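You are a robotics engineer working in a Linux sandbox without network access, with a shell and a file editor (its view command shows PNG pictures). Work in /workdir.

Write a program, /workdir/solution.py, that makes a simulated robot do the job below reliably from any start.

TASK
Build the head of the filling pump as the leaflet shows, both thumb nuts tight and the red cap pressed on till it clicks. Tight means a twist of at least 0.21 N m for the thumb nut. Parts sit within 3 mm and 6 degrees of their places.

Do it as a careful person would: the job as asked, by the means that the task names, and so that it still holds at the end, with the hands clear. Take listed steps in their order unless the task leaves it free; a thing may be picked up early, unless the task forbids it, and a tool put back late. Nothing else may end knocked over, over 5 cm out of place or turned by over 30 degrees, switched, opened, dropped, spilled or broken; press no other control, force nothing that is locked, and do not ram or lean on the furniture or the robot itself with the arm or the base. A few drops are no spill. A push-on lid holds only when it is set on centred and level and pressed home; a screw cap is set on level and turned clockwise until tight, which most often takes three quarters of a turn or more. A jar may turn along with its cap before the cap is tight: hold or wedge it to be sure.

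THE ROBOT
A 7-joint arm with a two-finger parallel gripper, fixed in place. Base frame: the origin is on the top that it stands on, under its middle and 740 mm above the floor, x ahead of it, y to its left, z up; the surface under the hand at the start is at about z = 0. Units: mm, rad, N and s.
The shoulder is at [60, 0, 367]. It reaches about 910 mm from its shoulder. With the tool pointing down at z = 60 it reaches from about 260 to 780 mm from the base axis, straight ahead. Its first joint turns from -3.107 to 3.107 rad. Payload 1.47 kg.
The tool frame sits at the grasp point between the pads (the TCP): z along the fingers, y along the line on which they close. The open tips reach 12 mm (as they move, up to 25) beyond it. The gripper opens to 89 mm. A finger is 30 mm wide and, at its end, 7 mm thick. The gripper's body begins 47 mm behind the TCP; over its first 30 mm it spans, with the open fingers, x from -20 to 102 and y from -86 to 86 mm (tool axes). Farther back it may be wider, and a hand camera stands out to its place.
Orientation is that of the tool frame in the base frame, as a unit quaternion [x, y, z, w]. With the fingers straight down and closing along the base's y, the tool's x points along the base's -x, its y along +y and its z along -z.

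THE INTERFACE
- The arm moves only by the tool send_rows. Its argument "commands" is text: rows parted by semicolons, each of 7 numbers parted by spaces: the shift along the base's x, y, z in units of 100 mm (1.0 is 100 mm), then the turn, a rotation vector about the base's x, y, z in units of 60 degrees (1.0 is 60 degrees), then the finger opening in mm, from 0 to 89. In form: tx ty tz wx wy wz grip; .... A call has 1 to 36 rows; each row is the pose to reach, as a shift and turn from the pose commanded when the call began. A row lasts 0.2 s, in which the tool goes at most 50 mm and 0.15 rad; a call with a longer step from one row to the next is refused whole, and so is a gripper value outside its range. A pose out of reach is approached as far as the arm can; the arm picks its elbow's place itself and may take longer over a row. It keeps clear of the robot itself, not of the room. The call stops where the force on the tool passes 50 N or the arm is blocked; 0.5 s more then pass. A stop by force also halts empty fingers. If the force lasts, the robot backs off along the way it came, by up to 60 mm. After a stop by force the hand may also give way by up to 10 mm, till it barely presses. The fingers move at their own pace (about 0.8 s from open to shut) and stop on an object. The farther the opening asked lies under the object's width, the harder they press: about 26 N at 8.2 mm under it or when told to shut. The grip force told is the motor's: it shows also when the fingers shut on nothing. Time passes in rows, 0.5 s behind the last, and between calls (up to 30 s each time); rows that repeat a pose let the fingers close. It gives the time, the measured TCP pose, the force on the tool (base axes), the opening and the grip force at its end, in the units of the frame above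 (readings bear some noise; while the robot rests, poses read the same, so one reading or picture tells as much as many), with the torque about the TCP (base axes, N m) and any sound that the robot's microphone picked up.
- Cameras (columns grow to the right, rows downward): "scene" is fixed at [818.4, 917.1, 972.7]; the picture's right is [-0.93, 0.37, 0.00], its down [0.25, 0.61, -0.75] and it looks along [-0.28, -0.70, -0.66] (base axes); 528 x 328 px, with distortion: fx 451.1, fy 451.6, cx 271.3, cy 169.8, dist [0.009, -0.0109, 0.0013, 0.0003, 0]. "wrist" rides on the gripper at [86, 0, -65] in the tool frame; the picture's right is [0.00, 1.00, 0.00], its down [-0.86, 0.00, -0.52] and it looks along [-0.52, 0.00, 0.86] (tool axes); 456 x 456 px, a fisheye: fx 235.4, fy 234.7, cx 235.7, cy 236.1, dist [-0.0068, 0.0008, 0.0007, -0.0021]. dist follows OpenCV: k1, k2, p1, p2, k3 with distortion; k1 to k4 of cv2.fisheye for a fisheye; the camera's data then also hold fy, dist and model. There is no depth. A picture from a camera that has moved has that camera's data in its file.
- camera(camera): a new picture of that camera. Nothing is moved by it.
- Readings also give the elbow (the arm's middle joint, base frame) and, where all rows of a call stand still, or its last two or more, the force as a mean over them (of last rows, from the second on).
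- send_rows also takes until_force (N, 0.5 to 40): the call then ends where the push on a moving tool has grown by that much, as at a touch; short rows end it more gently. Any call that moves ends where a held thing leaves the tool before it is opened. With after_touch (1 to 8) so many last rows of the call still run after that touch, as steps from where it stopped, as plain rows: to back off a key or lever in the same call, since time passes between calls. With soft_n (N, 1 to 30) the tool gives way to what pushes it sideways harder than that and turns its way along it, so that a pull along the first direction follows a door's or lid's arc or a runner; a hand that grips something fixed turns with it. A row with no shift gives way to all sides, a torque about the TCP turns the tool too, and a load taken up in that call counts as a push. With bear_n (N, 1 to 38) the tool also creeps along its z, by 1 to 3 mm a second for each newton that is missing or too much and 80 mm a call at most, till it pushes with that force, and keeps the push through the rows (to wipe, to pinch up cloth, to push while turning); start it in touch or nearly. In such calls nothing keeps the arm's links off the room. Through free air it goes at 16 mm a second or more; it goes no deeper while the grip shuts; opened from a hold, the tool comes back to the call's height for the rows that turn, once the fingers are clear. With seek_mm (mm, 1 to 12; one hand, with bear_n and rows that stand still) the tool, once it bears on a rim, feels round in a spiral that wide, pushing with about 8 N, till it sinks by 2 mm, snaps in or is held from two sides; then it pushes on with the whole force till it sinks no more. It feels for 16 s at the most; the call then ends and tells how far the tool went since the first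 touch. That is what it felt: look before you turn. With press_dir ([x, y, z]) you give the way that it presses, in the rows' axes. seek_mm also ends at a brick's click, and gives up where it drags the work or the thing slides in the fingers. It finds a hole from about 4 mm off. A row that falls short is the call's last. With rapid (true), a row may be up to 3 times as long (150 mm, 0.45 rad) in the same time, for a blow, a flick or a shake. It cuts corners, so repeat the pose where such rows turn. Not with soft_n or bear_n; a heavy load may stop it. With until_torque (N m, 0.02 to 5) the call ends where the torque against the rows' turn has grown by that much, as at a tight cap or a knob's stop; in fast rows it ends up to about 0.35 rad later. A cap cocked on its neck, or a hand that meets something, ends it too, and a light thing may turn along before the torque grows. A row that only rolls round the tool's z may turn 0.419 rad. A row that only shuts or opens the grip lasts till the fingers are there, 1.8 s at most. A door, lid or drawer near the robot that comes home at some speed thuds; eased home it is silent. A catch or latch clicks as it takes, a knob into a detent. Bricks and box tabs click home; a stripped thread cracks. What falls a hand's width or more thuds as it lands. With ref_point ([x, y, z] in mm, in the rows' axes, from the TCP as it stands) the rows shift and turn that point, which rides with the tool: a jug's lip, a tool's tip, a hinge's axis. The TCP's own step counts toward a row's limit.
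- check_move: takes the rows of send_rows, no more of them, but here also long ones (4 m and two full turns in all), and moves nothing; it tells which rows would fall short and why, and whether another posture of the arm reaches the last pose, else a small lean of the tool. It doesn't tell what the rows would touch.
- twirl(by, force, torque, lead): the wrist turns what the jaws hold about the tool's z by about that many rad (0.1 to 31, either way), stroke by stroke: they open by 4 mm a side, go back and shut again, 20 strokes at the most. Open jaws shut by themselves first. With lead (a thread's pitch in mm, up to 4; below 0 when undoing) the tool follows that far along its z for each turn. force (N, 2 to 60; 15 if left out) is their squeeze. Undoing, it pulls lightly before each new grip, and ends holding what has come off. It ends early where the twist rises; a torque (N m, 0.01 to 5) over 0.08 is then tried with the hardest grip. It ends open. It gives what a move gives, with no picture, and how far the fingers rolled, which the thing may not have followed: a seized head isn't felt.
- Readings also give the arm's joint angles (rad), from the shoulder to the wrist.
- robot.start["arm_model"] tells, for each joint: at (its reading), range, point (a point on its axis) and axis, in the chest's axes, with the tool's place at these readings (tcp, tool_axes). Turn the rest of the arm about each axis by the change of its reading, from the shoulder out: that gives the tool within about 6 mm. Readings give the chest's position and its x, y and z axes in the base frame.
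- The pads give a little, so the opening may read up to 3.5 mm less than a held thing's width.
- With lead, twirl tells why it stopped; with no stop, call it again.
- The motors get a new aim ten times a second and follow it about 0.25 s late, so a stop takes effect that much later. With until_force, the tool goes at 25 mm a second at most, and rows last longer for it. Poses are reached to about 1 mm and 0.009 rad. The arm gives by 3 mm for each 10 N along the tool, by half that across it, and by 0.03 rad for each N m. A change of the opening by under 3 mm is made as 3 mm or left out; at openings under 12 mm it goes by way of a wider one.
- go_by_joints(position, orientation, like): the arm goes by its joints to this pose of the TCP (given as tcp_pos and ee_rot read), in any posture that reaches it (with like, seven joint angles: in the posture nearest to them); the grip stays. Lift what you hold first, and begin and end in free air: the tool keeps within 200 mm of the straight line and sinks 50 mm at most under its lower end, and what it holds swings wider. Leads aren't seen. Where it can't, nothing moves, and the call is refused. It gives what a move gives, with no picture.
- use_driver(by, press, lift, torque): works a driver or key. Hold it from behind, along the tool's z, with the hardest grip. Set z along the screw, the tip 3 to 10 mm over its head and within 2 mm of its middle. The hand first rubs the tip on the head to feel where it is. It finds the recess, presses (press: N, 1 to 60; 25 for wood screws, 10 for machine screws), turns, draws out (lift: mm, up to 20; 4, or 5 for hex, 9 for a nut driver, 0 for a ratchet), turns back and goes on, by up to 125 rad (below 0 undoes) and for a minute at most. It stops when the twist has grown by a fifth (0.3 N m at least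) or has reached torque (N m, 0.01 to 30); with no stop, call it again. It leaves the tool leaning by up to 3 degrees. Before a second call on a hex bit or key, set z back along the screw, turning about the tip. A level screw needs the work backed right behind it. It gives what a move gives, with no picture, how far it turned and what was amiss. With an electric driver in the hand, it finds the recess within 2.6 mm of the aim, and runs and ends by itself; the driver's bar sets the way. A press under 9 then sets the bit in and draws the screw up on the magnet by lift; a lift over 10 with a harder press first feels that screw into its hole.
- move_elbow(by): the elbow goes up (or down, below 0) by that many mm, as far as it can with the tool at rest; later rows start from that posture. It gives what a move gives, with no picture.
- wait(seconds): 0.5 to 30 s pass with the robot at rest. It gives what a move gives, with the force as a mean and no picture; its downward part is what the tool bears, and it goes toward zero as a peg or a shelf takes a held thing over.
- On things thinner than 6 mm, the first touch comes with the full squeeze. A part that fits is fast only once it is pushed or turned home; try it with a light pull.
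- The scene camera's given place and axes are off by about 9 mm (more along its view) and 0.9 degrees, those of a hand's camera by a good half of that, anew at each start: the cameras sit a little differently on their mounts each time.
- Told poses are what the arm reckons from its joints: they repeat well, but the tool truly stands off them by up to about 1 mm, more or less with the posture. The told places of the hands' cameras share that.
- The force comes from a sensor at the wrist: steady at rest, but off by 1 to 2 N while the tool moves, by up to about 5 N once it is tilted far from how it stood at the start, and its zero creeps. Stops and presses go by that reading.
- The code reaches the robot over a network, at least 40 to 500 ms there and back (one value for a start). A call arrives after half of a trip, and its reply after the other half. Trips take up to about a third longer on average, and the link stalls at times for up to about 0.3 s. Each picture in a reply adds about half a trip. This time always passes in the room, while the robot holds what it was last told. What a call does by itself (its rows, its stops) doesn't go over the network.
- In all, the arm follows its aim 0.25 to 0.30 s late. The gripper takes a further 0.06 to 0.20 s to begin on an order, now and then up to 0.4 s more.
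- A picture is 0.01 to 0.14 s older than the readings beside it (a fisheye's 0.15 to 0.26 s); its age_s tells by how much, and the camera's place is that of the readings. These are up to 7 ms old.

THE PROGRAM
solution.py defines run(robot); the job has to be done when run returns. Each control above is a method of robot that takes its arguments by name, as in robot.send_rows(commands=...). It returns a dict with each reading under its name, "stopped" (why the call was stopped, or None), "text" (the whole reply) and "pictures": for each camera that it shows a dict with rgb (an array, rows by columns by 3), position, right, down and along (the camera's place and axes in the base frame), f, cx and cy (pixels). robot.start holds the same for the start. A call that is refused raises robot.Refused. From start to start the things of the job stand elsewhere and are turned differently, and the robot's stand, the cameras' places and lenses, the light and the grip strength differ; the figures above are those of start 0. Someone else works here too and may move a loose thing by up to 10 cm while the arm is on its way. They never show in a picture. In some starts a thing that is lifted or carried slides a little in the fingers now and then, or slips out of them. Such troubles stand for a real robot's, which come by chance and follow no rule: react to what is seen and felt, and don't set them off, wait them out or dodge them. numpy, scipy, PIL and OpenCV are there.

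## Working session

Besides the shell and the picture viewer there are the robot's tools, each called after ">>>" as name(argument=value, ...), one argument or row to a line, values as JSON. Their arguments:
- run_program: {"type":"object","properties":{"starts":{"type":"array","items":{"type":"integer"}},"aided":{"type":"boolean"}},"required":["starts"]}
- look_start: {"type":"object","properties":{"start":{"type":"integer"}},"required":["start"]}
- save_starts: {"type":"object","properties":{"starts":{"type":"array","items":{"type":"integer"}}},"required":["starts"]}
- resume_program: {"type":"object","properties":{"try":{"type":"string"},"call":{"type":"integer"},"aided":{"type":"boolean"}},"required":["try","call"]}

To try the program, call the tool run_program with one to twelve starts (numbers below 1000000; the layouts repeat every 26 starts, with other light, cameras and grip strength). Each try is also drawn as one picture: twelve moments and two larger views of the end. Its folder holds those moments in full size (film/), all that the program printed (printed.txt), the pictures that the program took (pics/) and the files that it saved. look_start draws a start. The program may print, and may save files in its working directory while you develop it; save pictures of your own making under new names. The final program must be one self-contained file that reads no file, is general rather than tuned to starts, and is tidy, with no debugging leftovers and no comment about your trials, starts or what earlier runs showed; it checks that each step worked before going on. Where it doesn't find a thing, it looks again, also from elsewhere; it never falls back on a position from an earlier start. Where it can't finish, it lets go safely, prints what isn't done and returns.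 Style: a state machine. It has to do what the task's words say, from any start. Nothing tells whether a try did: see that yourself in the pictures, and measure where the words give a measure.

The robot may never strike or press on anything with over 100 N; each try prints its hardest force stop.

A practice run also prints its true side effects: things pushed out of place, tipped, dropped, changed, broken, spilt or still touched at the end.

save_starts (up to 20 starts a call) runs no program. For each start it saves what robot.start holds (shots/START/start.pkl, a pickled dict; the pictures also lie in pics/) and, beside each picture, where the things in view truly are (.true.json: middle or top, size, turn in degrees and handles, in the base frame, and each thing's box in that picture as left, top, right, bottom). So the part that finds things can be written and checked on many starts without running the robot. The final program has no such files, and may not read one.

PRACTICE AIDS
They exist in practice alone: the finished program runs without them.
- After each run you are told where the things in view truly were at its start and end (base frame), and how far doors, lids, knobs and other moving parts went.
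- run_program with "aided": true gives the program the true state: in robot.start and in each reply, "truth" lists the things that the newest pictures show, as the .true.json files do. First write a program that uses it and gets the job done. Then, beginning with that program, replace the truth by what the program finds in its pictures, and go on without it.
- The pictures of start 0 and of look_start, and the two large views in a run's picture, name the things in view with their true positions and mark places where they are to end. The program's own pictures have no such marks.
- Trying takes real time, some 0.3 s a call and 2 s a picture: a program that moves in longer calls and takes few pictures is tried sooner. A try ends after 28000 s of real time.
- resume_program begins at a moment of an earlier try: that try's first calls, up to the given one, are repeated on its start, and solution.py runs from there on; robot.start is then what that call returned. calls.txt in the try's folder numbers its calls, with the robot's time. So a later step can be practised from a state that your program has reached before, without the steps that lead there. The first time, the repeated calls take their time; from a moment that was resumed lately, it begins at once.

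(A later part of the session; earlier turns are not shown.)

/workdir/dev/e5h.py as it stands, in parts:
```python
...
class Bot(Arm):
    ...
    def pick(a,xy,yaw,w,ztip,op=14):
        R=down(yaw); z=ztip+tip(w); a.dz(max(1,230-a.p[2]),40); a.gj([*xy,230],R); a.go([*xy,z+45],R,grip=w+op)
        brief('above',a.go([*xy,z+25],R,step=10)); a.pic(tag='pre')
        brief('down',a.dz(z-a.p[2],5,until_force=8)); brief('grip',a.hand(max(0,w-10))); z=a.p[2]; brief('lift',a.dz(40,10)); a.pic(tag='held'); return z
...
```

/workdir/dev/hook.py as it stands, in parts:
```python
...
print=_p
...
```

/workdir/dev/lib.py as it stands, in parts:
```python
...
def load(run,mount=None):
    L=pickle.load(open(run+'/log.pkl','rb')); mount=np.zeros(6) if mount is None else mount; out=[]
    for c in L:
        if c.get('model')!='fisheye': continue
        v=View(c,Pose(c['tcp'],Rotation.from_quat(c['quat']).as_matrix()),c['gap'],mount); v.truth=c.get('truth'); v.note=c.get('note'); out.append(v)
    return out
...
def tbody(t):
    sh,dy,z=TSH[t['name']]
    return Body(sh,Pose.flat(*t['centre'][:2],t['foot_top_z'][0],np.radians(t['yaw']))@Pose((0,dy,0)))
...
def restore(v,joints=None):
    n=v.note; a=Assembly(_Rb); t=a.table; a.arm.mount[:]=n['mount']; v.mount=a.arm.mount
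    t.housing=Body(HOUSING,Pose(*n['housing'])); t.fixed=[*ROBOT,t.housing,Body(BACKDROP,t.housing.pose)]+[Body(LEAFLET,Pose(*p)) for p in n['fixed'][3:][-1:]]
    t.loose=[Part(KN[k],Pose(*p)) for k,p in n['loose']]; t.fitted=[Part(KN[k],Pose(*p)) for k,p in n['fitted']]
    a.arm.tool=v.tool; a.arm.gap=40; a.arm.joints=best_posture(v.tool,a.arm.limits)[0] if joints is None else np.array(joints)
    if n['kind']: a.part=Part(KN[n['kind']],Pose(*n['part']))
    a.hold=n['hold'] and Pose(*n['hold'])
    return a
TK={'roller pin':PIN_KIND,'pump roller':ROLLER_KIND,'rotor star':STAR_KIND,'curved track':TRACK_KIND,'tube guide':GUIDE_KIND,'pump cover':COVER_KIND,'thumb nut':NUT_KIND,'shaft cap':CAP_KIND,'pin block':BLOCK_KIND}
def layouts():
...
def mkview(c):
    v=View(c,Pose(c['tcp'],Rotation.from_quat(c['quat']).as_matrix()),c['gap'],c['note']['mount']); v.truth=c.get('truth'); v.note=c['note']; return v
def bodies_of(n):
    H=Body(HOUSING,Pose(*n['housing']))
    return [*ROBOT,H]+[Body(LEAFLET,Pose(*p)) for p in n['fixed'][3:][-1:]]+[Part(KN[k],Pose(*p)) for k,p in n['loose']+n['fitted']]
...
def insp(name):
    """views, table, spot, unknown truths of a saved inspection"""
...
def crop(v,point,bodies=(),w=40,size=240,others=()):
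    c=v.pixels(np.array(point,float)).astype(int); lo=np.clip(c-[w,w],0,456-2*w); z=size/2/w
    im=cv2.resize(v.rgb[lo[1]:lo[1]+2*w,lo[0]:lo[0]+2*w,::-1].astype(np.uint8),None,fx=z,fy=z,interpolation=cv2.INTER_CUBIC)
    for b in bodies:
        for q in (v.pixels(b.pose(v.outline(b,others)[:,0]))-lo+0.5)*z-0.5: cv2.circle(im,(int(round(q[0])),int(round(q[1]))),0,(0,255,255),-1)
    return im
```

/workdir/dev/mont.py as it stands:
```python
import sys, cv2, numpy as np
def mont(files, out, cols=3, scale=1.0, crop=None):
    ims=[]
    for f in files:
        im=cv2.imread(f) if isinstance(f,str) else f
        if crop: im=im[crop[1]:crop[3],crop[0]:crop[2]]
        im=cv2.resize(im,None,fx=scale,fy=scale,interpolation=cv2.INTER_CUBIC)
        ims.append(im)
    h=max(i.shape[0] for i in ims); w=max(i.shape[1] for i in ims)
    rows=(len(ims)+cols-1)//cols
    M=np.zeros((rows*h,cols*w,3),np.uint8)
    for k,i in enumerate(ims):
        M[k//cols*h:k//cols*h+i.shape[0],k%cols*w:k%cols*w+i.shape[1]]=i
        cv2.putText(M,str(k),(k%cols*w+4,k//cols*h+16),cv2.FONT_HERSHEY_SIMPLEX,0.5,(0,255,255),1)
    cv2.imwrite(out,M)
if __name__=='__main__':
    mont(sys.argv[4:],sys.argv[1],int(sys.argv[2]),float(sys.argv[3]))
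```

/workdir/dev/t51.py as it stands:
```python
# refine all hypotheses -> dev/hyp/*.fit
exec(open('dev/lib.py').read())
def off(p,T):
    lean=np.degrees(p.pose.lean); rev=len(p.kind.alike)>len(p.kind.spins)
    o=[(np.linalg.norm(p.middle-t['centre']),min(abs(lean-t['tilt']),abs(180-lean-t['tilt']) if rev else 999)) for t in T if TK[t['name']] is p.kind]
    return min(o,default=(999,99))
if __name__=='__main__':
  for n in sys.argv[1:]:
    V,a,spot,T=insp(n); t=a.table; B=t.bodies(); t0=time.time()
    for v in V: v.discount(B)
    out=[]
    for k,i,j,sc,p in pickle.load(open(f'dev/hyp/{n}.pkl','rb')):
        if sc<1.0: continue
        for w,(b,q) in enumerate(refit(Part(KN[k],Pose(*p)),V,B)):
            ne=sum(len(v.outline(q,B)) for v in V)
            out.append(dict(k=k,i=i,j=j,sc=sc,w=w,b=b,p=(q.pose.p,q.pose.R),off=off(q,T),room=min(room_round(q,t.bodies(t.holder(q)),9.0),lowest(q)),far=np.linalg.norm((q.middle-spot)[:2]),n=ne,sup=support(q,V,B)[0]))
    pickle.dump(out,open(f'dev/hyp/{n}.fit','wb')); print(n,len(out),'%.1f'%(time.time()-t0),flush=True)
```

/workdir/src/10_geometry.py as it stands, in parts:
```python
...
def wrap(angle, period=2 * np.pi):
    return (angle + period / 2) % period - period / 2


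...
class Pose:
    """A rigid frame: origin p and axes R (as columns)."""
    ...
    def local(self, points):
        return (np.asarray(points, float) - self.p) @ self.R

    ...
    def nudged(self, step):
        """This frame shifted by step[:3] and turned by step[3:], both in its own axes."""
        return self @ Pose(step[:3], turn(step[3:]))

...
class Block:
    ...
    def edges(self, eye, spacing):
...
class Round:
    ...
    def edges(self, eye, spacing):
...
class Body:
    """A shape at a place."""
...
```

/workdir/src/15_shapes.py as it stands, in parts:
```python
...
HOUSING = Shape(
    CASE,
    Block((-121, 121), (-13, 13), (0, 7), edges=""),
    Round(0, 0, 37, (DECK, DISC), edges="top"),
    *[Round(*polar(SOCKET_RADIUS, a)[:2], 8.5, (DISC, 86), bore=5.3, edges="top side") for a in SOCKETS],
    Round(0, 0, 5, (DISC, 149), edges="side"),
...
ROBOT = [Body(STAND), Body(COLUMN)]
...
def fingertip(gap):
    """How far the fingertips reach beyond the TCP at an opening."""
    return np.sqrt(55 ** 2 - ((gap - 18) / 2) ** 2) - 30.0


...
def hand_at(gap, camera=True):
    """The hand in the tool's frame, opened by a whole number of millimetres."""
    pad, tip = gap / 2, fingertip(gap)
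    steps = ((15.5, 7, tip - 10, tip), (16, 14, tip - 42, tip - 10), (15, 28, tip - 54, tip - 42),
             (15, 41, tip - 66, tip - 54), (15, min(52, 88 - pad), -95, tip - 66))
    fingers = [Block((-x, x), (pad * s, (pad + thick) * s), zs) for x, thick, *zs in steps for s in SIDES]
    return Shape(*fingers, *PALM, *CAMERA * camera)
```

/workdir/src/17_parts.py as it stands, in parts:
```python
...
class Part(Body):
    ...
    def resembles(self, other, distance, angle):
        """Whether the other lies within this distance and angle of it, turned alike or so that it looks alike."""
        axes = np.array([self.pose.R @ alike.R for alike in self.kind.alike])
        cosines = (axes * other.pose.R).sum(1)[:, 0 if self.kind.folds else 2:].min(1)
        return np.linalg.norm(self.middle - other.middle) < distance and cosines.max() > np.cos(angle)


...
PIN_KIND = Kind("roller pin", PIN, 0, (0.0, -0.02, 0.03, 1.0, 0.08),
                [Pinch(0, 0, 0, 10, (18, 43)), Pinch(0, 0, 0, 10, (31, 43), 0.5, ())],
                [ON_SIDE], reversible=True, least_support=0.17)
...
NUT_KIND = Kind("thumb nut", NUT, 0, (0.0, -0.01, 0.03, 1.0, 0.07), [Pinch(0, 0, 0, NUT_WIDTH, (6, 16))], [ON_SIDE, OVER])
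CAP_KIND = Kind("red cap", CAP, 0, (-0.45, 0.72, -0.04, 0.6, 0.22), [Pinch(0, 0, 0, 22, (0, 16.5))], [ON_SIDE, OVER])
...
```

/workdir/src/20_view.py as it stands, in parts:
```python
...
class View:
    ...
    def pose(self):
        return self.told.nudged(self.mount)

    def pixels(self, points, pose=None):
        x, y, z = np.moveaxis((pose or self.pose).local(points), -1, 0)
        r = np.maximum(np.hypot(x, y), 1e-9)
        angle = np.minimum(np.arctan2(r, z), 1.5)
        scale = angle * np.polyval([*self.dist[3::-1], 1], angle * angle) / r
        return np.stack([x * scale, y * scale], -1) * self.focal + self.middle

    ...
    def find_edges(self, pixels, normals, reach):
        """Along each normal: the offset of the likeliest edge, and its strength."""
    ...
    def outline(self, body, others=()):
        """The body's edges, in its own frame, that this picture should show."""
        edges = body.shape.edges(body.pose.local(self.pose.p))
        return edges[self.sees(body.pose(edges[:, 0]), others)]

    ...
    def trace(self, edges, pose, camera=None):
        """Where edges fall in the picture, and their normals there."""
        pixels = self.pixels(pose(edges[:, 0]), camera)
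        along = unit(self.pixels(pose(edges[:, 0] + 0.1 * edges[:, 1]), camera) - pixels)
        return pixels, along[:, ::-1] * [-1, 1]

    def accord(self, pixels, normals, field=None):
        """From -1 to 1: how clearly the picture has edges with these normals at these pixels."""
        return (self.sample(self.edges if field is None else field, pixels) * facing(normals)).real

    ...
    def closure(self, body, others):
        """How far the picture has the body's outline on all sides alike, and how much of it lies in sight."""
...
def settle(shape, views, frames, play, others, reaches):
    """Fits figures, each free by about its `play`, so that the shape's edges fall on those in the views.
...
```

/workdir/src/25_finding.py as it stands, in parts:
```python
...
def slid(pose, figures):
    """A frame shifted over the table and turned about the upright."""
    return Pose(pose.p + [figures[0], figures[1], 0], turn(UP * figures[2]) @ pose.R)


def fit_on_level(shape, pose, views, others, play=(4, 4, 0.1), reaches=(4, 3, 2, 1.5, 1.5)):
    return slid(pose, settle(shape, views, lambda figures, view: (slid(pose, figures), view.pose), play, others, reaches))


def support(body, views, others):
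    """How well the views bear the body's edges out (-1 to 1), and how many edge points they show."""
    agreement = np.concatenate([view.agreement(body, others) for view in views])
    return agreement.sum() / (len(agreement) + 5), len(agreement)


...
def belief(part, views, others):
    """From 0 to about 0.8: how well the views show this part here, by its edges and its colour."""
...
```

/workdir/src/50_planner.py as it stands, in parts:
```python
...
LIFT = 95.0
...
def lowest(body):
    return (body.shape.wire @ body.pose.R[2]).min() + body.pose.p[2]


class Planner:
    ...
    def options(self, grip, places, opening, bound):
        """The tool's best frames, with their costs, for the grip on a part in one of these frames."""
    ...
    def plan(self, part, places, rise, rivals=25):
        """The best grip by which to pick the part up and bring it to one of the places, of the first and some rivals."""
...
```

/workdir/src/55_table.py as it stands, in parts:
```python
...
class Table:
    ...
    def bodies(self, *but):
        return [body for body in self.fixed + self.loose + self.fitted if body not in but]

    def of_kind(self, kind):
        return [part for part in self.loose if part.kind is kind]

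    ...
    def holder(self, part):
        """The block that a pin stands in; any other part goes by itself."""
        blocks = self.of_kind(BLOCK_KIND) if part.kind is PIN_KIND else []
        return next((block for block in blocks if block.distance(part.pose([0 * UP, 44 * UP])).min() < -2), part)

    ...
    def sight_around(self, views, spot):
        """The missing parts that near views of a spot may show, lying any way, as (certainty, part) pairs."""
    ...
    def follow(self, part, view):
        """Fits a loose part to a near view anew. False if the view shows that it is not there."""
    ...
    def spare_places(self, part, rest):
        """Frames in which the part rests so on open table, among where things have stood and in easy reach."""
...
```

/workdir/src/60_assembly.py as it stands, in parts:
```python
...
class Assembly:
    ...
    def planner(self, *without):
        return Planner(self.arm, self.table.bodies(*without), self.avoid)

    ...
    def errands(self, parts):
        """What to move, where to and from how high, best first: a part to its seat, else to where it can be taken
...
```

```bash
cd /workdir && cat dev/t45.py; cat > dev/t45.py <<'EOF'
# saves every inspection of the given runs as dev/insp/START_FIRSTPIC.pkl
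import sys,pickle,glob
for f in sorted(glob.glob('runs/%s_start*/log.pkl'%sys.argv[1])):
    L=pickle.load(open(f,'rb')); s=f.split('start')[1].split('/')[0]; T=open(f[:-7]+'trace.txt').read().splitlines(); g=None
    for l in T:
        w=l.split()
        if '==' in w:
            if g: pickle.dump([L[i] for i in g],open('dev/insp/%s_%03d.pkl'%(s,g[0]),'wb'))
            g=[] if w[3]=='inspect' else None
        elif len(w)>2 and w[2]=='pic' and g is not None: g.append(int(w[3]))
EOF
python dev/t45.py 018; ls dev/insp | grep -E "^125" | tr '\n' ' '; du -sh dev/insp; df -h /workdir | tail -1
cat > dev/t66.py <<'EOF'
# crops of inspections around the true part
exec(open('dev/lib.py').read())
rows=[]
for n in sys.argv[3:]:
    V,a,spot,T=insp(n); x=min([x for x in T if x['name']==sys.argv[1]],key=lambda x:np.linalg.norm(x['centre']-spot)); print(n,x)
    rows.append(np.hstack([crop(v,x['centre'],[],int(sys.argv[2]),240) for v in V]+[np.zeros((240,240,3),np.uint8)]*(4-len(V))))
cv2.imwrite('v/a.png',np.vstack(rows))
EOF
```

```text
# build dev/insp.pkl: one record per inspection of the given runs
exec(open('dev/lib.py').read())
import os,re
os.makedirs('dev/insp',exist_ok=True)
for run in sys.argv[1:]:
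    L=[c for c in pickle.load(open(run+'/log.pkl','rb'))]
    lines=open(run+'/trace.txt').read().split('\n'); pics=[]; state=None
    for l in lines:
        m=re.search(r'== (\w+) (\d+)',l)
        if m:
            if state=='inspect' and pics: 
                name='dev/insp/%s_%03d.pkl'%(run.split('start')[1],pics[0]); nxt=L[min(pics[-1]+1,len(L)-1)]
                pickle.dump([L[i] for i in pics],open(name,'wb'))
            state=m.group(1); pics=[]
        m=re.search(r'   pic (\d+)',l)
        if m: pics.append(int(m.group(1)))
125_009.pkl 125_013.pkl 125_017.pkl 125_023.pkl 125_035.pkl 125_082.pkl 125_089.pkl 125_108.pkl 125_115.pkl 125_122.pkl 125_129.pkl 125_136.pkl 125_142.pkl 125_149.pkl 125_156.pkl 125_162.pkl 125_169.pkl 613M	dev/insp
/dev/vda        252G  7.1G   75G   9% /
```

```bash
cd /workdir && export OMP_NUM_THREADS=1 && python dev/t66.py 'shaft cap' 24 125_108 125_115 125_136 125_156 | cut -c1-200
```

```text
125_108 {'name': 'shaft cap', 'centre': [17.0, -378.0, 11.0], 'size': [22.0, 22.0, 20.0], 'yaw': -73.0, 'tilt': 90, 'foot_top_z': [-3.0, 25.0]}
125_115 {'name': 'shaft cap', 'centre': [117.0, -293.0, 11.0], 'size': [22.0, 22.0, 20.0], 'yaw': -166.0, 'tilt': 90, 'foot_top_z': [-2.0, 24.0]}
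125_136 {'name': 'shaft cap', 'centre': [20.0, -299.0, 11.0], 'size': [22.0, 22.0, 20.0], 'yaw': 164.0, 'tilt': 90, 'foot_top_z': [0.0, 22.0]}
125_156 {'name': 'shaft cap', 'centre': [243.0, -240.0, 11.0], 'size': [22.0, 22.0, 20.0], 'yaw': 45.0, 'tilt': 90, 'foot_top_z': [-4.0, 27.0]}
```

View /workdir/v/a.png

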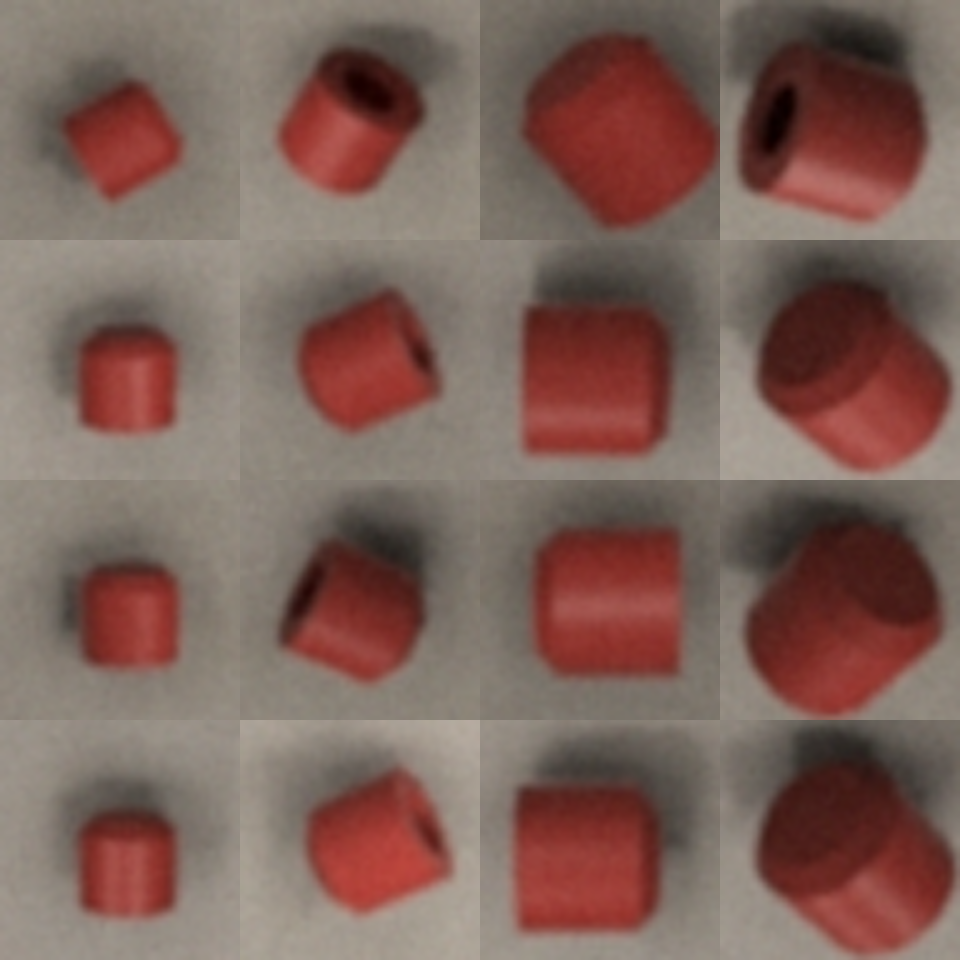

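```bash
cd /workdir && export OMP_NUM_THREADS=1 && cat > dev/t67.py <<'EOF'
# top hypotheses of an inspection drawn with per-point accord
exec(open('dev/t51.py').read().split("if __name__")[0])
n,kn,w=sys.argv[1],sys.argv[2],int(sys.argv[3]); V,a,spot,T=insp(n); t=a.table; B=t.bodies(); kind=TK[kn]
x=min([x for x in T if x['name']==kn],key=lambda x:np.linalg.norm(x['centre']-spot)); c=np.array(x['centre'],float); print(x)
S=sorted([s for s in t.sight_around(V,spot) if s[1].kind is kind],key=lambda s:-s[0]); rows=[]; seen=[]
for s,p in S:
    if any(p.resembles(q,3,0.2) for q in seen) or len(seen)==4: continue
    seen.append(p); print('%.2f'%s,'d%.0f/%.0f'%off(p,T),'z',p.pose.R[:,2],'b%.2f sup %.2f'%(belief(p,V,B),support(p,V,B)[0]),[('%.2f'%v.closure(p,B)[0],len(v.outline(p,B))) for v in V])
    ims=[]
    for v in V:
        im=crop(v,c,[],w,300); lo=np.clip(v.pixels(c).astype(int)-[w,w],0,456-2*w); z=300/2/w
        px,nm=v.trace(v.outline(p,B),p.pose)
        for q,ac in zip((px-lo+0.5)*z-0.5,v.accord(px,nm,v.novel)): cv2.circle(im,(int(round(q[0])),int(round(q[1]))),2,(0,255,0) if ac>0.5 else (0,255,255) if ac>0.15 else (255,0,0),-1)
        ims.append(im)
    rows.append(np.hstack(ims))
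cv2.imwrite('v/a.png',np.vstack(rows))
EOF
python dev/t67.py 125_136 'shaft cap' 24
```

```text
{'name': 'shaft cap', 'centre': [20.0, -299.0, 11.0], 'size': [22.0, 22.0, 20.0], 'yaw': 164.0, 'tilt': 90, 'foot_top_z': [0.0, 22.0]}
0.51 d1/90 z [ 0.  0. -1.] b0.35 sup 0.51 [('0.43', 70), ('0.38', 65), ('0.35', 65), ('0.23', 73)]
0.50 d1/90 z [0. 0. 1.] b0.34 sup 0.54 [('0.38', 74), ('0.40', 71), ('0.39', 71), ('0.18', 66)]
0.49 d2/0 z [-0.2  -0.98  0.  ] b0.33 sup 0.56 [('0.45', 67), ('0.23', 76), ('0.40', 57), ('0.48', 67)]
0.39 d4/0 z [0.23 0.97 0.  ] b0.27 sup 0.52 [('0.39', 77), ('0.17', 67), ('0.14', 52), ('0.51', 70)]
```

View /workdir/v/a.png

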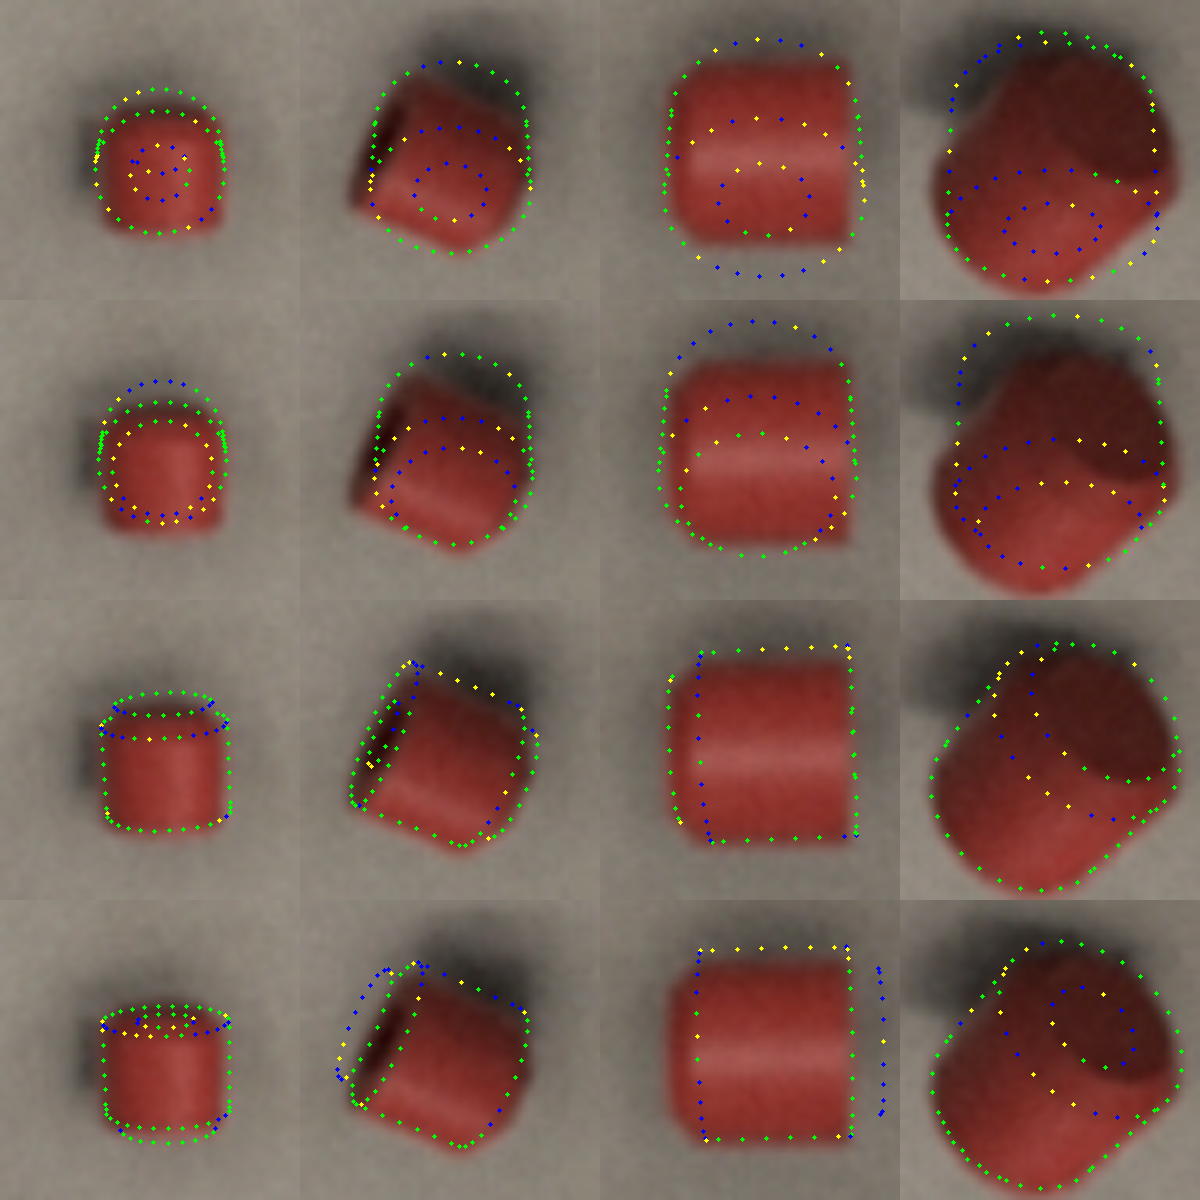

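```bash
cd /workdir && export OMP_NUM_THREADS=1 && cat > dev/t68.py <<'EOF'
# cache hypotheses of every inspection with an unknown true part near the spot
exec(open('dev/t51.py').read().split("if __name__")[0])
import os
names=sorted(f[:-4] for f in os.listdir('dev/insp')); out={}
for n in names[int(sys.argv[1])::int(sys.argv[2])]:
    V,a,spot,T=insp(n); t=a.table
    near=[x for x in T if np.linalg.norm(x['centre']-spot)<60 and x['name']!='pin block']
    if not near or len(V)<3: continue
    x=min(near,key=lambda x:np.linalg.norm(x['centre']-spot)); kind=TK[x['name']]
    if not x['tilt'] and x['centre'][2]<30 and kind not in(PIN_KIND,CAP_KIND,NUT_KIND): continue
    t.wanted=lambda:[kind]
    S=t.sight_around(V,spot); out[n]=(kind.name,x,[(c,p.pose.p,p.pose.R) for c,p in S])
pickle.dump(out,open('dev/hyp/all%s.pkl'%sys.argv[1],'wb')); print(len(out))
EOF
(timeout 570 python dev/t68.py 0 2 > /tmp/a.txt 2>&1 &) ; cat > dev/t69.py <<'EOF'
exec(open('dev/lib.py').read())
L=pickle.load(open('runs/018_start125/log.pkl','rb')); v=mkview(L[int(sys.argv[1])]); a=restore(v); t=a.table
t.occupied=[tbody(x).middle for x in layouts()[125%26][2] if x['name']!='leaflet']
p=t.of_kind(CAP_KIND)[0]; print(p.middle,p.pose.R[:,2],np.degrees(p.pose.lean),p.ready)
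for part,places,rise in a.errands([p]):
    t0=time.time(); pl=places and a.planner(part).plan(part,places,rise)
    print(len(places),places[0].p,np.degrees(places[0].lean),pl and (pl.cost,np.degrees(np.pi-pl.pick.tool.lean)),time.time()-t0)
    if pl:
        P=a.planner(part)
        for r in CAP_KIND.rests:
            put=P.put(pl.grip,t.spare_places(p,r),LIFT); print('  put',np.degrees(r.lean),put and put.cost)
        break
EOF
python dev/t69.py 112; python dev/t69.py 119
```

```text
[  16.07 -375.8    10.43] [-0.94 -0.33  0.  ] 89.99999999999999 False
72 [  57.05 -325.14    0.  ] 0.0 None 1.910745620727539
72 [  54.42 -315.33   15.68] 89.99999999999999 (np.float64(0.8255483382826891), np.float64(8.537736462515939e-07)) 0.3596494197845459
  put 0.0 None
  put 89.99999999999999 0.03887925021756836
  put 180.0 None
[ 116.67 -291.83   10.46] [ 0.22 -0.98  0.  ] 89.99999999999999 False
72 [  57.28 -300.14    0.  ] 0.0 None 1.9825258255004883
72 [  54.65 -290.33   15.68] 89.99999999999999 (np.float64(0.857669745075766), np.float64(0.0)) 0.43466830253601074
  put 0.0 None
  put 89.99999999999999 0.08964644063681376
  put 180.0 None
```

```bash
cd /workdir && export OMP_NUM_THREADS=1 && cat >> dev/t69.py <<'EOF'
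P=a.planner(p); places=t.spare_places(p,CAP_KIND.rests[0]); starts=[p.pose@x for x in CAP_KIND.alike]
for g in CAP_KIND.grips:
    pitch=np.degrees(np.pi-g.tool.lean)
    if 15<pitch<85:
        o=P.options(g,starts,34,12); u=P.options(g,places,30,12)
        hp=max(lowest(Body(hand_at(22),s@g.tool)) for s in starts); hu=lowest(Body(hand_at(22),places[0]@g.tool))
        if hp>0 : print('%.0f'%pitch,g.tool((0,0,fingertip(22))),'%.2f'%g.cost,'head %.1f %.1f'%(hp,hu),o[:1] and o[0][0],u[:1] and u[0][0])
EOF
python dev/t69.py 112 | head -70
```

```text
[  16.07 -375.8    10.43] [-0.94 -0.33  0.  ] 89.99999999999999 False
72 [  57.05 -325.14    0.  ] 0.0 None 1.189946174621582
72 [  54.42 -315.33   15.68] 89.99999999999999 (np.float64(0.8255483382826891), np.float64(8.537736462515939e-07)) 0.20264434814453125
  put 0.0 None
  put 89.99999999999999 0.03887925021756836
  put 180.0 None
80 [-0.    2.9  12.77] 0.77 head 5.0 -29.4 0.06256955257536306 []
80 [ 0.   -2.9  12.77] 0.77 head 5.0 -88.3 0.13124514942048934 []
80 [-0.    6.4  12.77] 0.79 head 1.5 -29.4 1.0617380140824924 []
80 [ 0.   -6.4  12.77] 0.79 head 1.5 -88.3 1.1301587265271598 []
70 [-0.    4.13 12.1 ] 0.81 head 1.2 -8.9 [] []
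70 [ 0.   -4.13 12.1 ] 0.81 head 1.2 -69.0 [] []
70 [-0.    3.87 12.1 ] 0.85 head 1.4 -8.9 1.218720135658481 []
70 [ 0.   -3.87 12.1 ] 0.85 head 1.4 -69.0 1.3086050558920768 []
80 [-0.    2.9  16.77] 0.96 head 5.0 -25.4 0.06197064454637355 []
80 [ 0.   -2.9  16.77] 0.96 head 5.0 -84.3 0.1312706493349812 []
80 [-0.    6.4  16.77] 1.00 head 1.5 -25.4 1.0611299452506955 []
80 [ 0.   -6.4  16.77] 1.00 head 1.5 -84.3 1.1302269670387 []
80 [-0.    1.6  12.77] 1.05 head 6.3 -29.4 0.06256955257536306 []
80 [ 0.   -1.6  12.77] 1.05 head 6.3 -88.3 0.13124514942048934 []
70 [-0.    4.13 16.1 ] 1.13 head 1.2 -4.9 [] []
70 [ 0.   -4.13 16.1 ] 1.13 head 1.2 -65.0 [] []
80 [-0.    2.9  19.27] 1.17 head 5.0 -22.9 0.06197064454637355 []
80 [ 0.   -2.9  19.27] 1.17 head 5.0 -81.8 0.1312706493349812 []
70 [-0.    3.87 16.1 ] 1.21 head 1.4 -4.9 1.2176762668978776 []
70 [ 0.   -3.87 16.1 ] 1.21 head 1.4 -65.0 1.307848545441221 []
80 [-0.    6.4  19.27] 1.22 head 1.5 -22.9 1.0611299452506955 []
80 [ 0.   -6.4  19.27] 1.22 head 1.5 -81.8 1.1302269670387 []
60 [-0.    2.   10.99] 1.26 head 0.8 -2.4 [] []
60 [ 0.   -2.   10.99] 1.26 head 0.8 -47.7 [] []
70 [-0.    1.63 12.1 ] 1.34 head 3.7 -8.9 0.3229618555665058 []
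70 [ 0.   -1.63 12.1 ] 1.34 head 3.7 -69.0 0.41284677580010287 []
60 [-0.    1.5  10.99] 1.46 head 1.3 -2.4 1.4397672970545055 []
60 [ 0.   -1.5  10.99] 1.46 head 1.3 -47.7 1.5422847618454878 []
30 [-0.    3.99  5.5 ] 1.46 head 1.2 -2.2 [] []
70 [-0.    4.13 18.6 ] 1.46 head 1.2 -2.4 [] []
70 [ 0.   -4.13 18.6 ] 1.46 head 1.2 -62.5 [] []
70 [-0.    3.87 18.6 ] 1.63 head 1.4 -2.4 1.2176762668978776 []
70 [ 0.   -3.87 18.6 ] 1.63 head 1.4 -62.5 1.307848545441221 []
80 [-0.    0.9  12.77] 1.68 head 7.0 -29.4 0.06256955257536306 []
80 [ 0.   -0.9  12.77] 1.68 head 7.0 -88.3 0.13124514942048934 []
20 [-0.   10.6   3.13] 1.72 head 0.2 -2.2 [] []
50 [0.   0.   9.49] 1.76 head 0.6 -2.4 [] []
50 [0.   0.   9.49] 1.76 head 0.6 -25.0 [] []
80 [-0.    1.6  16.77] 1.77 head 6.3 -25.4 0.06197064454637355 []
80 [ 0.   -1.6  16.77] 1.77 head 6.3 -84.3 0.1312706493349812 []
40 [-0.    2.49  7.64] 1.84 head 1.2 -2.3 2.1970850672432967 []
80 [-0.    2.9  23.77] 1.86 head 5.0 -18.4 0.06197064454637355 []
80 [ 0.   -2.9  23.77] 1.86 head 5.0 -77.3 0.1312706493349812 []
50 [ 0.   -0.64  9.49] 1.93 head 1.3 -2.4 1.7270828094159252 []
50 [-0.    0.64  9.49] 1.93 head 1.3 -25.0 1.836704026203728 []
30 [-0.    7.49  5.5 ] 1.98 head 4.7 -2.2 1.488359026084131 []
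80 [-0.    6.4  23.77] 2.00 head 1.5 -18.4 1.061129945250694 []
80 [ 0.   -6.4  23.77] 2.00 head 1.5 -77.3 1.1302269670386986 []
60 [ 0.    0.   10.99] 2.31 head 2.8 -2.4 0.8397672970545055 []
60 [ 0.    0.   10.99] 2.31 head 2.8 -47.7 0.9422847618454907 []
20 [-0.   10.6   7.13] 2.37 head 0.2 1.8 [] 1.0148854140127304
30 [-0.    9.49  5.5 ] 2.37 head 6.7 -2.2 1.488359026084131 []
```

```bash
cd /workdir && export OMP_NUM_THREADS=1 && cat > dev/t70.py <<'EOF'
# parts that follow() takes for gone: crops
exec(open('dev/lib.py').read())
ims=[]
for spec in sys.argv[1:]:
    run,pics=spec.split(':'); L=pickle.load(open('runs/%s/log.pkl'%run,'rb'))
    for i in pics.split(','):
        v=mkview(L[int(i)]); a=restore(v); t=a.table
        for p in list(t.loose):
            if t.holder(p) is not p or p not in t.loose: continue
            B=t.bodies(p)
            if not t.follow(p,v):
                q=Part(p.kind,fit_on_level(p.shape,p.pose,[v],B,(4,4,0.1),(6,4,3,2,1.5,1.5)))
                print(run,i,p.kind.name,'dist %.0f'%np.linalg.norm(v.pose.p-p.middle),'px',v.pixels(p.middle).round(),'s %.2f fit %.2f'%(support(p,[v],B)[0],support(q,[v],B)[0]),'shown %.2f'%(len(v.outline(p,B))/len(p.shape.edges(p.pose.local(v.pose.p)))))
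                ims.append(crop(v,p.middle,[p],50,300,B))
ims+=[np.zeros((300,300,3),np.uint8)]*(-len(ims)%5)
cv2.imwrite('v/a.png',np.vstack([np.hstack(ims[i:i+5]) for i in range(0,len(ims),5)]))
EOF
python dev/t70.py 018_start117:21,37,68,75,77,78,91,92,98,100,120,123,128,131
```

```text
018_start117 21 roller dist 303 px [332. 203.] s 0.18 fit 0.13 shown 1.00
018_start117 37 rotor star dist 371 px [170. 286.] s -0.02 fit 0.11 shown 0.91
018_start117 68 roller dist 332 px [411. 124.] s -0.03 fit 0.06 shown 0.51
018_start117 75 roller dist 294 px [345. 168.] s 0.24 fit 0.16 shown 1.00
018_start117 77 pin block dist 196 px [173. 195.] s 0.06 fit 0.13 shown 0.86
018_start117 78 roller dist 301 px [276. 245.] s -0.08 fit 0.07 shown 1.00
018_start117 91 roller dist 236 px [361. 121.] s 0.17 fit 0.18 shown 1.00
018_start117 92 roller dist 280 px [106. 236.] s 0.23 fit 0.25 shown 1.00
018_start117 98 tube guide dist 241 px [ 22. 166.] s 0.16 fit 0.20 shown 0.57
018_start117 100 roller dist 368 px [192. 282.] s 0.03 fit 0.04 shown 1.00
018_start117 120 roller dist 293 px [345. 167.] s 0.24 fit 0.19 shown 1.00
018_start117 123 pin block dist 222 px [213. 216.] s 0.21 fit 0.28 shown 0.95
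018_start117 123 roller pin dist 243 px [237. 237.] s -0.09 fit 0.02 shown 1.00
018_start117 128 roller dist 291 px [121. 133.] s 0.25 fit 0.23 shown 1.00
018_start117 131 roller dist 250 px [280. 226.] s 0.09 fit 0.26 shown 1.00
```

View /workdir/v/a.png

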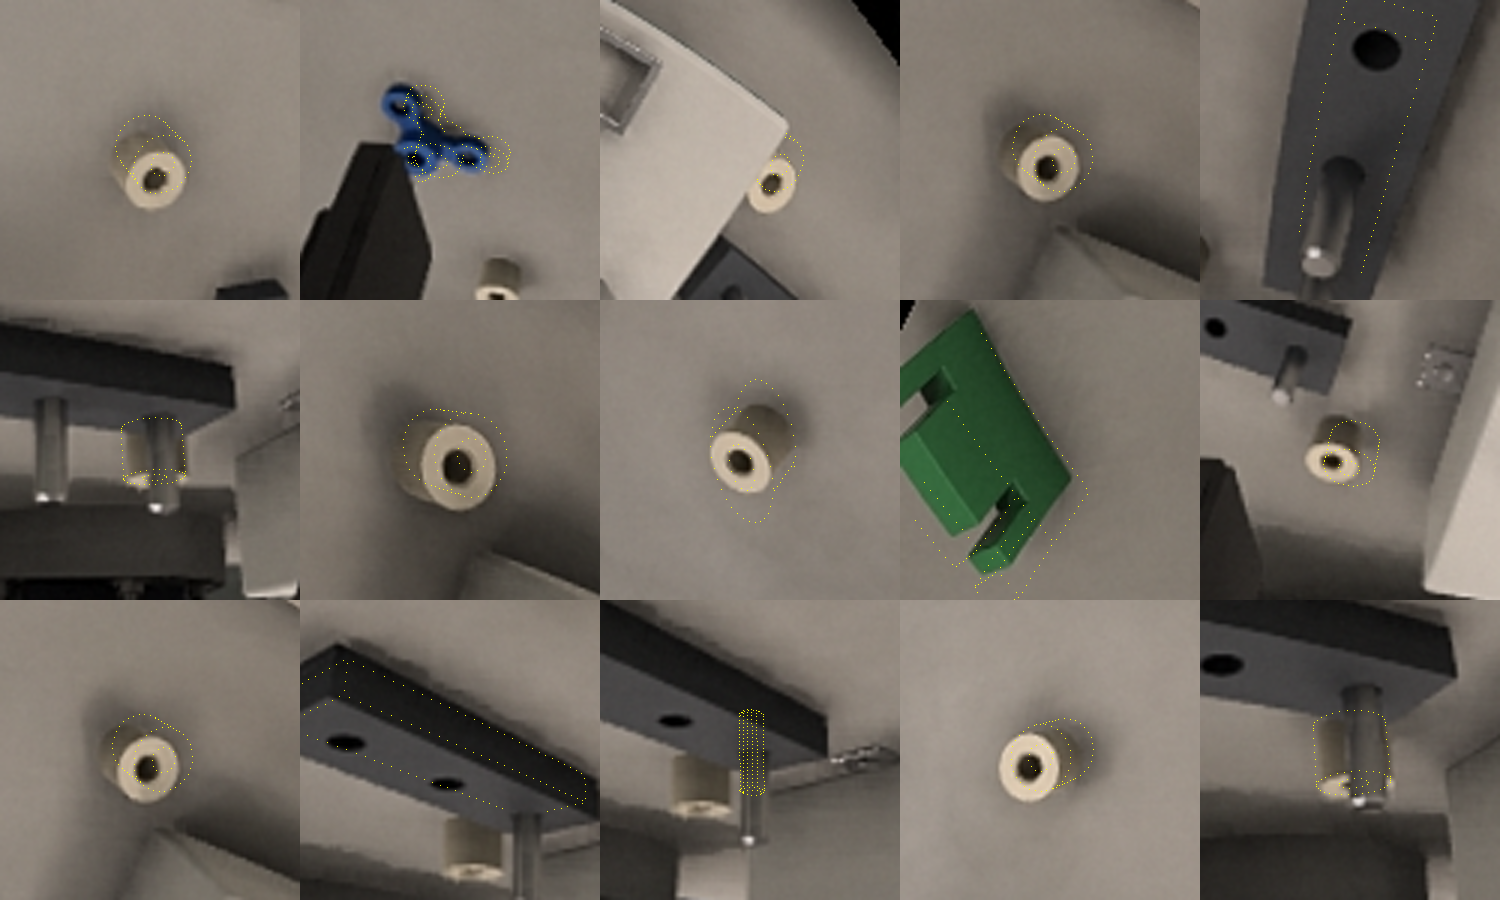

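```bash
cd /workdir && export OMP_NUM_THREADS=1 && cat /tmp/a.txt; cat > dev/t71.py <<'EOF'
# calibrated mount against the one that best fits the true parts
exec(open('dev/lib.py').read())
for run in sys.argv[1:]:
    L=pickle.load(open(run+'/log.pkl','rb')); k=next(i for i,c in enumerate(L) if c['note']['state'] not in('survey','measure'))
    n=L[k]['note']; m0=n['mount'].copy(); items=[]
    for c in L[:k]+[c for c in L[k:] if c['note']['state'] in('approach','inspect','grasp')][:40]:
        v=mkview(c); B=bodies_of(n)[:4]
        for x in c['truth'] or []:
            if x['name'] in('pump roller','rotor star','tube guide','pin block','shaft cap','curved track') and not x['tilt'] and x['foot_top_z'][0]<1:
                b=tbody(x); v.mount=m0; e=v.outline(b,B)
                if len(e)>20: items.append((v,b,e[::2]))
    def resid(m,reach):
        J=[];O=[];W=[]
        for v,b,e in items:
            px,nm=v.trace(e,b.pose,v.told.nudged(m)); o,s=v.find_edges(px,nm,reach); P=b.pose(e[:,0])
            J.append(np.stack([((v.pixels(P,v.told.nudged(m+d))-px)*nm).sum(1) for d in np.diag([.1]*3+[.0003]*3)],1)); O.append(o); W.append(np.clip(s/15,0,1)**2)
        return map(np.concatenate,(J,O,W))
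    m=m0.copy()
    for reach in (5,4,3,3,2,2):
        J,O,W=resid(m,reach); st=np.zeros(6)
        for sc in (reach,reach/2,reach/4):
            w=W/(1+((O-J@st)/sc)**2); st=np.linalg.solve((J.T*w)@J+1e-4*np.eye(6),(J.T*w)@O)
        m+=st*([.1]*3+[.0003]*3)
    sup=lambda m: np.mean(np.concatenate([v.accord(*v.trace(e,b.pose,v.told.nudged(m))) for v,b,e in items]))
    print(run[5:],'cal',m0[:3],m0[3:]*1000,'diff',(m-m0)[:3],(m-m0)[3:]*1000,'sup %.2f -> %.2f'%(sup(m0),sup(m)),flush=True)
EOF
timeout 500 python dev/t71.py runs/018_start*
```

```text
018_start116 cal [ 1.75 -2.55 -3.63] [-17.27  -1.89  -3.25] diff [ 2.42  0.43 -0.09] [ 4.34 -7.12  5.29] sup 0.51 -> 0.59
018_start117 cal [ -2.69  -3.29 -10.65] [-6.56  6.04  5.02] diff [-0.92  1.23 -0.05] [  6.28   4.78 -10.82] sup 0.52 -> 0.68
018_start118 cal [ 4.74 -2.29 -5.6 ] [-10.46   5.32   3.01] diff [-0.66  0.69 -0.13] [ 5.79  2.33 -4.98] sup 0.59 -> 0.67
018_start119 cal [ 2.42 -0.54 -5.57] [-8.22 -0.03 -0.53] diff [ 0.35  0.11 -0.04] [ 3.28 -1.19 -1.03] sup 0.68 -> 0.71
018_start120 cal [-0.96 -6.08 -4.44] [-9.32  4.45  0.72] diff [-0.21  1.08 -0.45] [ 2.34 -0.24  2.64] sup 0.61 -> 0.63
018_start121 cal [2.24 2.19 3.91] [-4.93 -1.12 -3.64] diff [ 1.05  0.77 -0.21] [ 1.55 -6.14  4.37] sup 0.57 -> 0.65
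018_start122 cal [5.88 1.36 3.16] [-6.13  6.82  4.42] diff [-0.08  1.03  0.72] [ 4.01  0.49 -0.79] sup 0.69 -> 0.71
018_start123 cal [-5.57  0.85 -5.43] [-3.3   0.9   0.67] diff [ 0.82 -0.77  0.66] [ 1.75 -6.    8.58] sup 0.43 -> 0.62
018_start124 cal [ 0.33 -3.43  4.05] [0.4  6.63 2.72] diff [-0.61 -0.05 -0.22] [ 0.72  0.58 -5.04] sup 0.63 -> 0.68
018_start125 cal [ 0.39  2.32 11.01] [-6.16  5.05  2.46] diff [-0.43 -0.09 -1.18] [ 5.99  2.09 -5.24] sup 0.48 -> 0.56
018_start126 cal [-0.28  2.57 -7.86] [-1.7   9.4   4.13] diff [-0.51 -0.88 -0.51] [ 0.16  2.23 -0.25] sup 0.58 -> 0.62
018_start127 cal [ 3.07  0.75 -3.9 ] [ 8.05  0.67 -0.8 ] diff [0.29 0.83 0.12] [ 4.34 -4.46  9.68] sup 0.50 -> 0.68
```

```bash
cd /workdir && export OMP_NUM_THREADS=1 && cat /tmp/a.txt; ls dev/hyp/all*; (timeout 900 python dev/t68.py 1 2 > /tmp/b.txt 2>&1 &); python - <<'EOF'
s=open('dev/t71.py').read()
s=s.replace("    print(run[5:],","    M[run]=m.copy(); pickle.dump(M,open('dev/mounts.pkl','wb'))\n    print(run[5:],").replace("for run in","M={}\nfor run in")
open('dev/t71.py','w').write(s)
EOF
timeout 400 python dev/t71.py runs/018_start* runs/016_start{79,81,83,85,87,92,93,97} >/dev/null
cat > dev/t72.py <<'EOF'
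# refine the calibration with the far views too
exec(open('dev/lib.py').read())
M=pickle.load(open('dev/mounts.pkl','rb')); E=[]
for run,mt in M.items():
    L=[c for c in pickle.load(open(run+'/log.pkl','rb'))]; k=next(i for i,c in enumerate(L) if c['note']['state'] not in('survey','measure'))
    n=L[k]['note']; V=[mkview(c) for c in L[:k]]; H=Pose(*n['housing']); m0=n['mount'].copy()
    play = np.array([10, 10, 0.1, 4, 4, 4, 0.008, 0.008, 0.008])
    fig=np.r_[0,0,0,m0]
    fr=lambda f,view:(slid(H,f),view.told.nudged(f[3:]))
    for v in V: v.mount=m0
    for reaches in ((4,3,3,2),(2,2,1.5,1.5)):
        fig=fig+settle(HOUSING,V,lambda f,view:fr(fig+f,view),play,ROBOT,reaches)
    y0,y1=[1000*wrap(P.yaw,np.pi/4) for P in (H,slid(H,fig))]
    print(run[5:],'was',(m0-mt)[:3],(m0-mt)[3:]*1000,'now',(fig[3:6]-mt[:3]),(fig[6:]-mt[3:])*1000,'yaw %.1f -> %.1f'%(y0,y1),'xy',fig[:2],flush=True)
    E.append([*(m0-mt),y0/1000,*(fig[3:]-mt),y1/1000])
print(np.sqrt((np.array(E)**2).mean(0)).reshape(2,7)*[1,1,1,1000,1000,1000,1000])
EOF
timeout 170 python dev/t72.py
```

```text
018_start116 was [-2.42 -0.43  0.09] [-4.34  7.12 -5.29] now [-0.98 -0.09  0.12] [-2.94 -0.12  1.84] yaw 7.3 -> -1.8 xy [-0.02 -0.02]
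018_start117 was [ 0.92 -1.23  0.05] [-6.28 -4.78 10.82] now [ 0.41 -0.54  0.03] [-3.64 -0.88 -0.22] yaw -12.0 -> -0.3 xy [-0.06 -0.14]
018_start118 was [ 0.66 -0.69  0.13] [-5.79 -2.33  4.98] now [0.3  0.26 0.21] [-1.83  0.03  0.22] yaw -6.6 -> -1.1 xy [-0.01 -0.04]
018_start119 was [-0.35 -0.11  0.04] [-3.28  1.19  1.03] now [-0.29  0.46 -0.08] [-0.92  1.11  0.56] yaw -1.4 -> -0.9 xy [-0.08  0.05]
018_start120 was [ 0.21 -1.08  0.45] [-2.34  0.24 -2.64] now [ 0.22 -1.09  0.22] [-2.47 -0.29  1.11] yaw 2.3 -> -0.5 xy [-0.11 -0.  ]
018_start121 was [-1.05 -0.77  0.21] [-1.55  6.14 -4.37] now [ 0.04 -0.46  0.12] [-0.38  0.64  0.45] yaw 6.5 -> 0.3 xy [-0.1   0.02]
018_start122 was [ 0.08 -1.03 -0.72] [-4.01 -0.49  0.79] now [ 0.13 -0.52 -0.72] [-1.98 -0.72  1.37] yaw 0.0 -> -0.6 xy [-0.06 -0.01]
018_start123 was [-0.82  0.77 -0.66] [-1.75  6.   -8.58] now [-0.01  0.71 -0.62] [-2.03  1.7  -2.47] yaw 8.0 -> 0.8 xy [0.1  0.04]
018_start124 was [0.61 0.05 0.22] [-0.72 -0.58  5.04] now [ 0.48 -0.42  0.14] [-2.4   0.71  0.47] yaw -5.1 -> -0.5 xy [-0.07 -0.03]
018_start125 was [0.43 0.09 1.18] [-5.99 -2.09  5.24] now [-0.2   1.17  1.47] [-1.19  1.33  1.98] yaw -7.3 -> -2.6 xy [0.07 0.04]
018_start126 was [0.51 0.88 0.51] [-0.16 -2.23  0.25] now [-0.43  1.24  0.11] [ 1.71  1.99 -0.84] yaw -3.2 -> 0.1 xy [-0.17  0.07]
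018_start127 was [-0.29 -0.83 -0.12] [-4.34  4.46 -9.68] now [ 0.43 -0.19 -0.08] [-1.87 -0.26  0.32] yaw 11.5 -> 0.1 xy [-0.06 -0.04]
016_start79 was [ 0.66 -0.61  0.68] [-5.61 -2.21  2.73] now [0.13 0.54 0.71] [-0.78  0.3   0.29] yaw -5.1 -> -2.2 xy [-0.08  0.06]
016_start81 was [0.86 0.01 0.27] [-1.99 -1.15 -3.37] now [ 0.98  0.31 -0.19] [-0.53 -2.6   1.36] yaw 4.3 -> -0.1 xy [-0.15 -0.06]
016_start83 was [-0.45  0.29  0.25] [-1.03 -1.64  6.16] now [-1.66  0.28  0.06] [-1.17  4.82  0.49] yaw -7.6 -> 0.6 xy [-0.06  0.06]
016_start85 was [ 0.89 -0.72 -0.23] [-2.67 -2.94  3.11] now [ 0.27 -0.73 -0.33] [-2.8   0.13  0.93] yaw -4.7 -> -1.3 xy [-0.04 -0.02]
016_start87 was [-0.17 -0.91 -0.23] [-3.65  1.78 -3.32] now [ 0.1  -0.53 -0.29] [-2.23 -0.15  1.13] yaw 3.9 -> -1.0 xy [-0.07  0.08]
016_start92 was [0.88 0.07 0.9 ] [-4.88 -0.99 -0.12] now [0.43 0.88 0.95] [-1.59  1.27 -1.36] yaw -0.7 -> 1.0 xy [-0.05  0.04]
016_start93 was [0.65 0.02 0.62] [-4.14 -0.87  4.14] now [0.43 0.61 0.55] [-1.38  0.75  0.26] yaw -4.9 -> -0.9 xy [-0.11  0.04]
016_start97 was [-0.54  0.43 -0.22] [-0.42  0.92  2.64] now [-0.56  1.01 -0.39] [ 2.33  1.83 -1.18] yaw -1.5 -> 2.3 xy [-0.14  0.01]
[[0.83 0.67 0.49 3.76 3.22 5.1  6.1 ]
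 [0.57 0.68 0.52 1.99 1.55 1.14 1.2 ]]ls: cannot access 'dev/hyp/all*': No such file or directory
```

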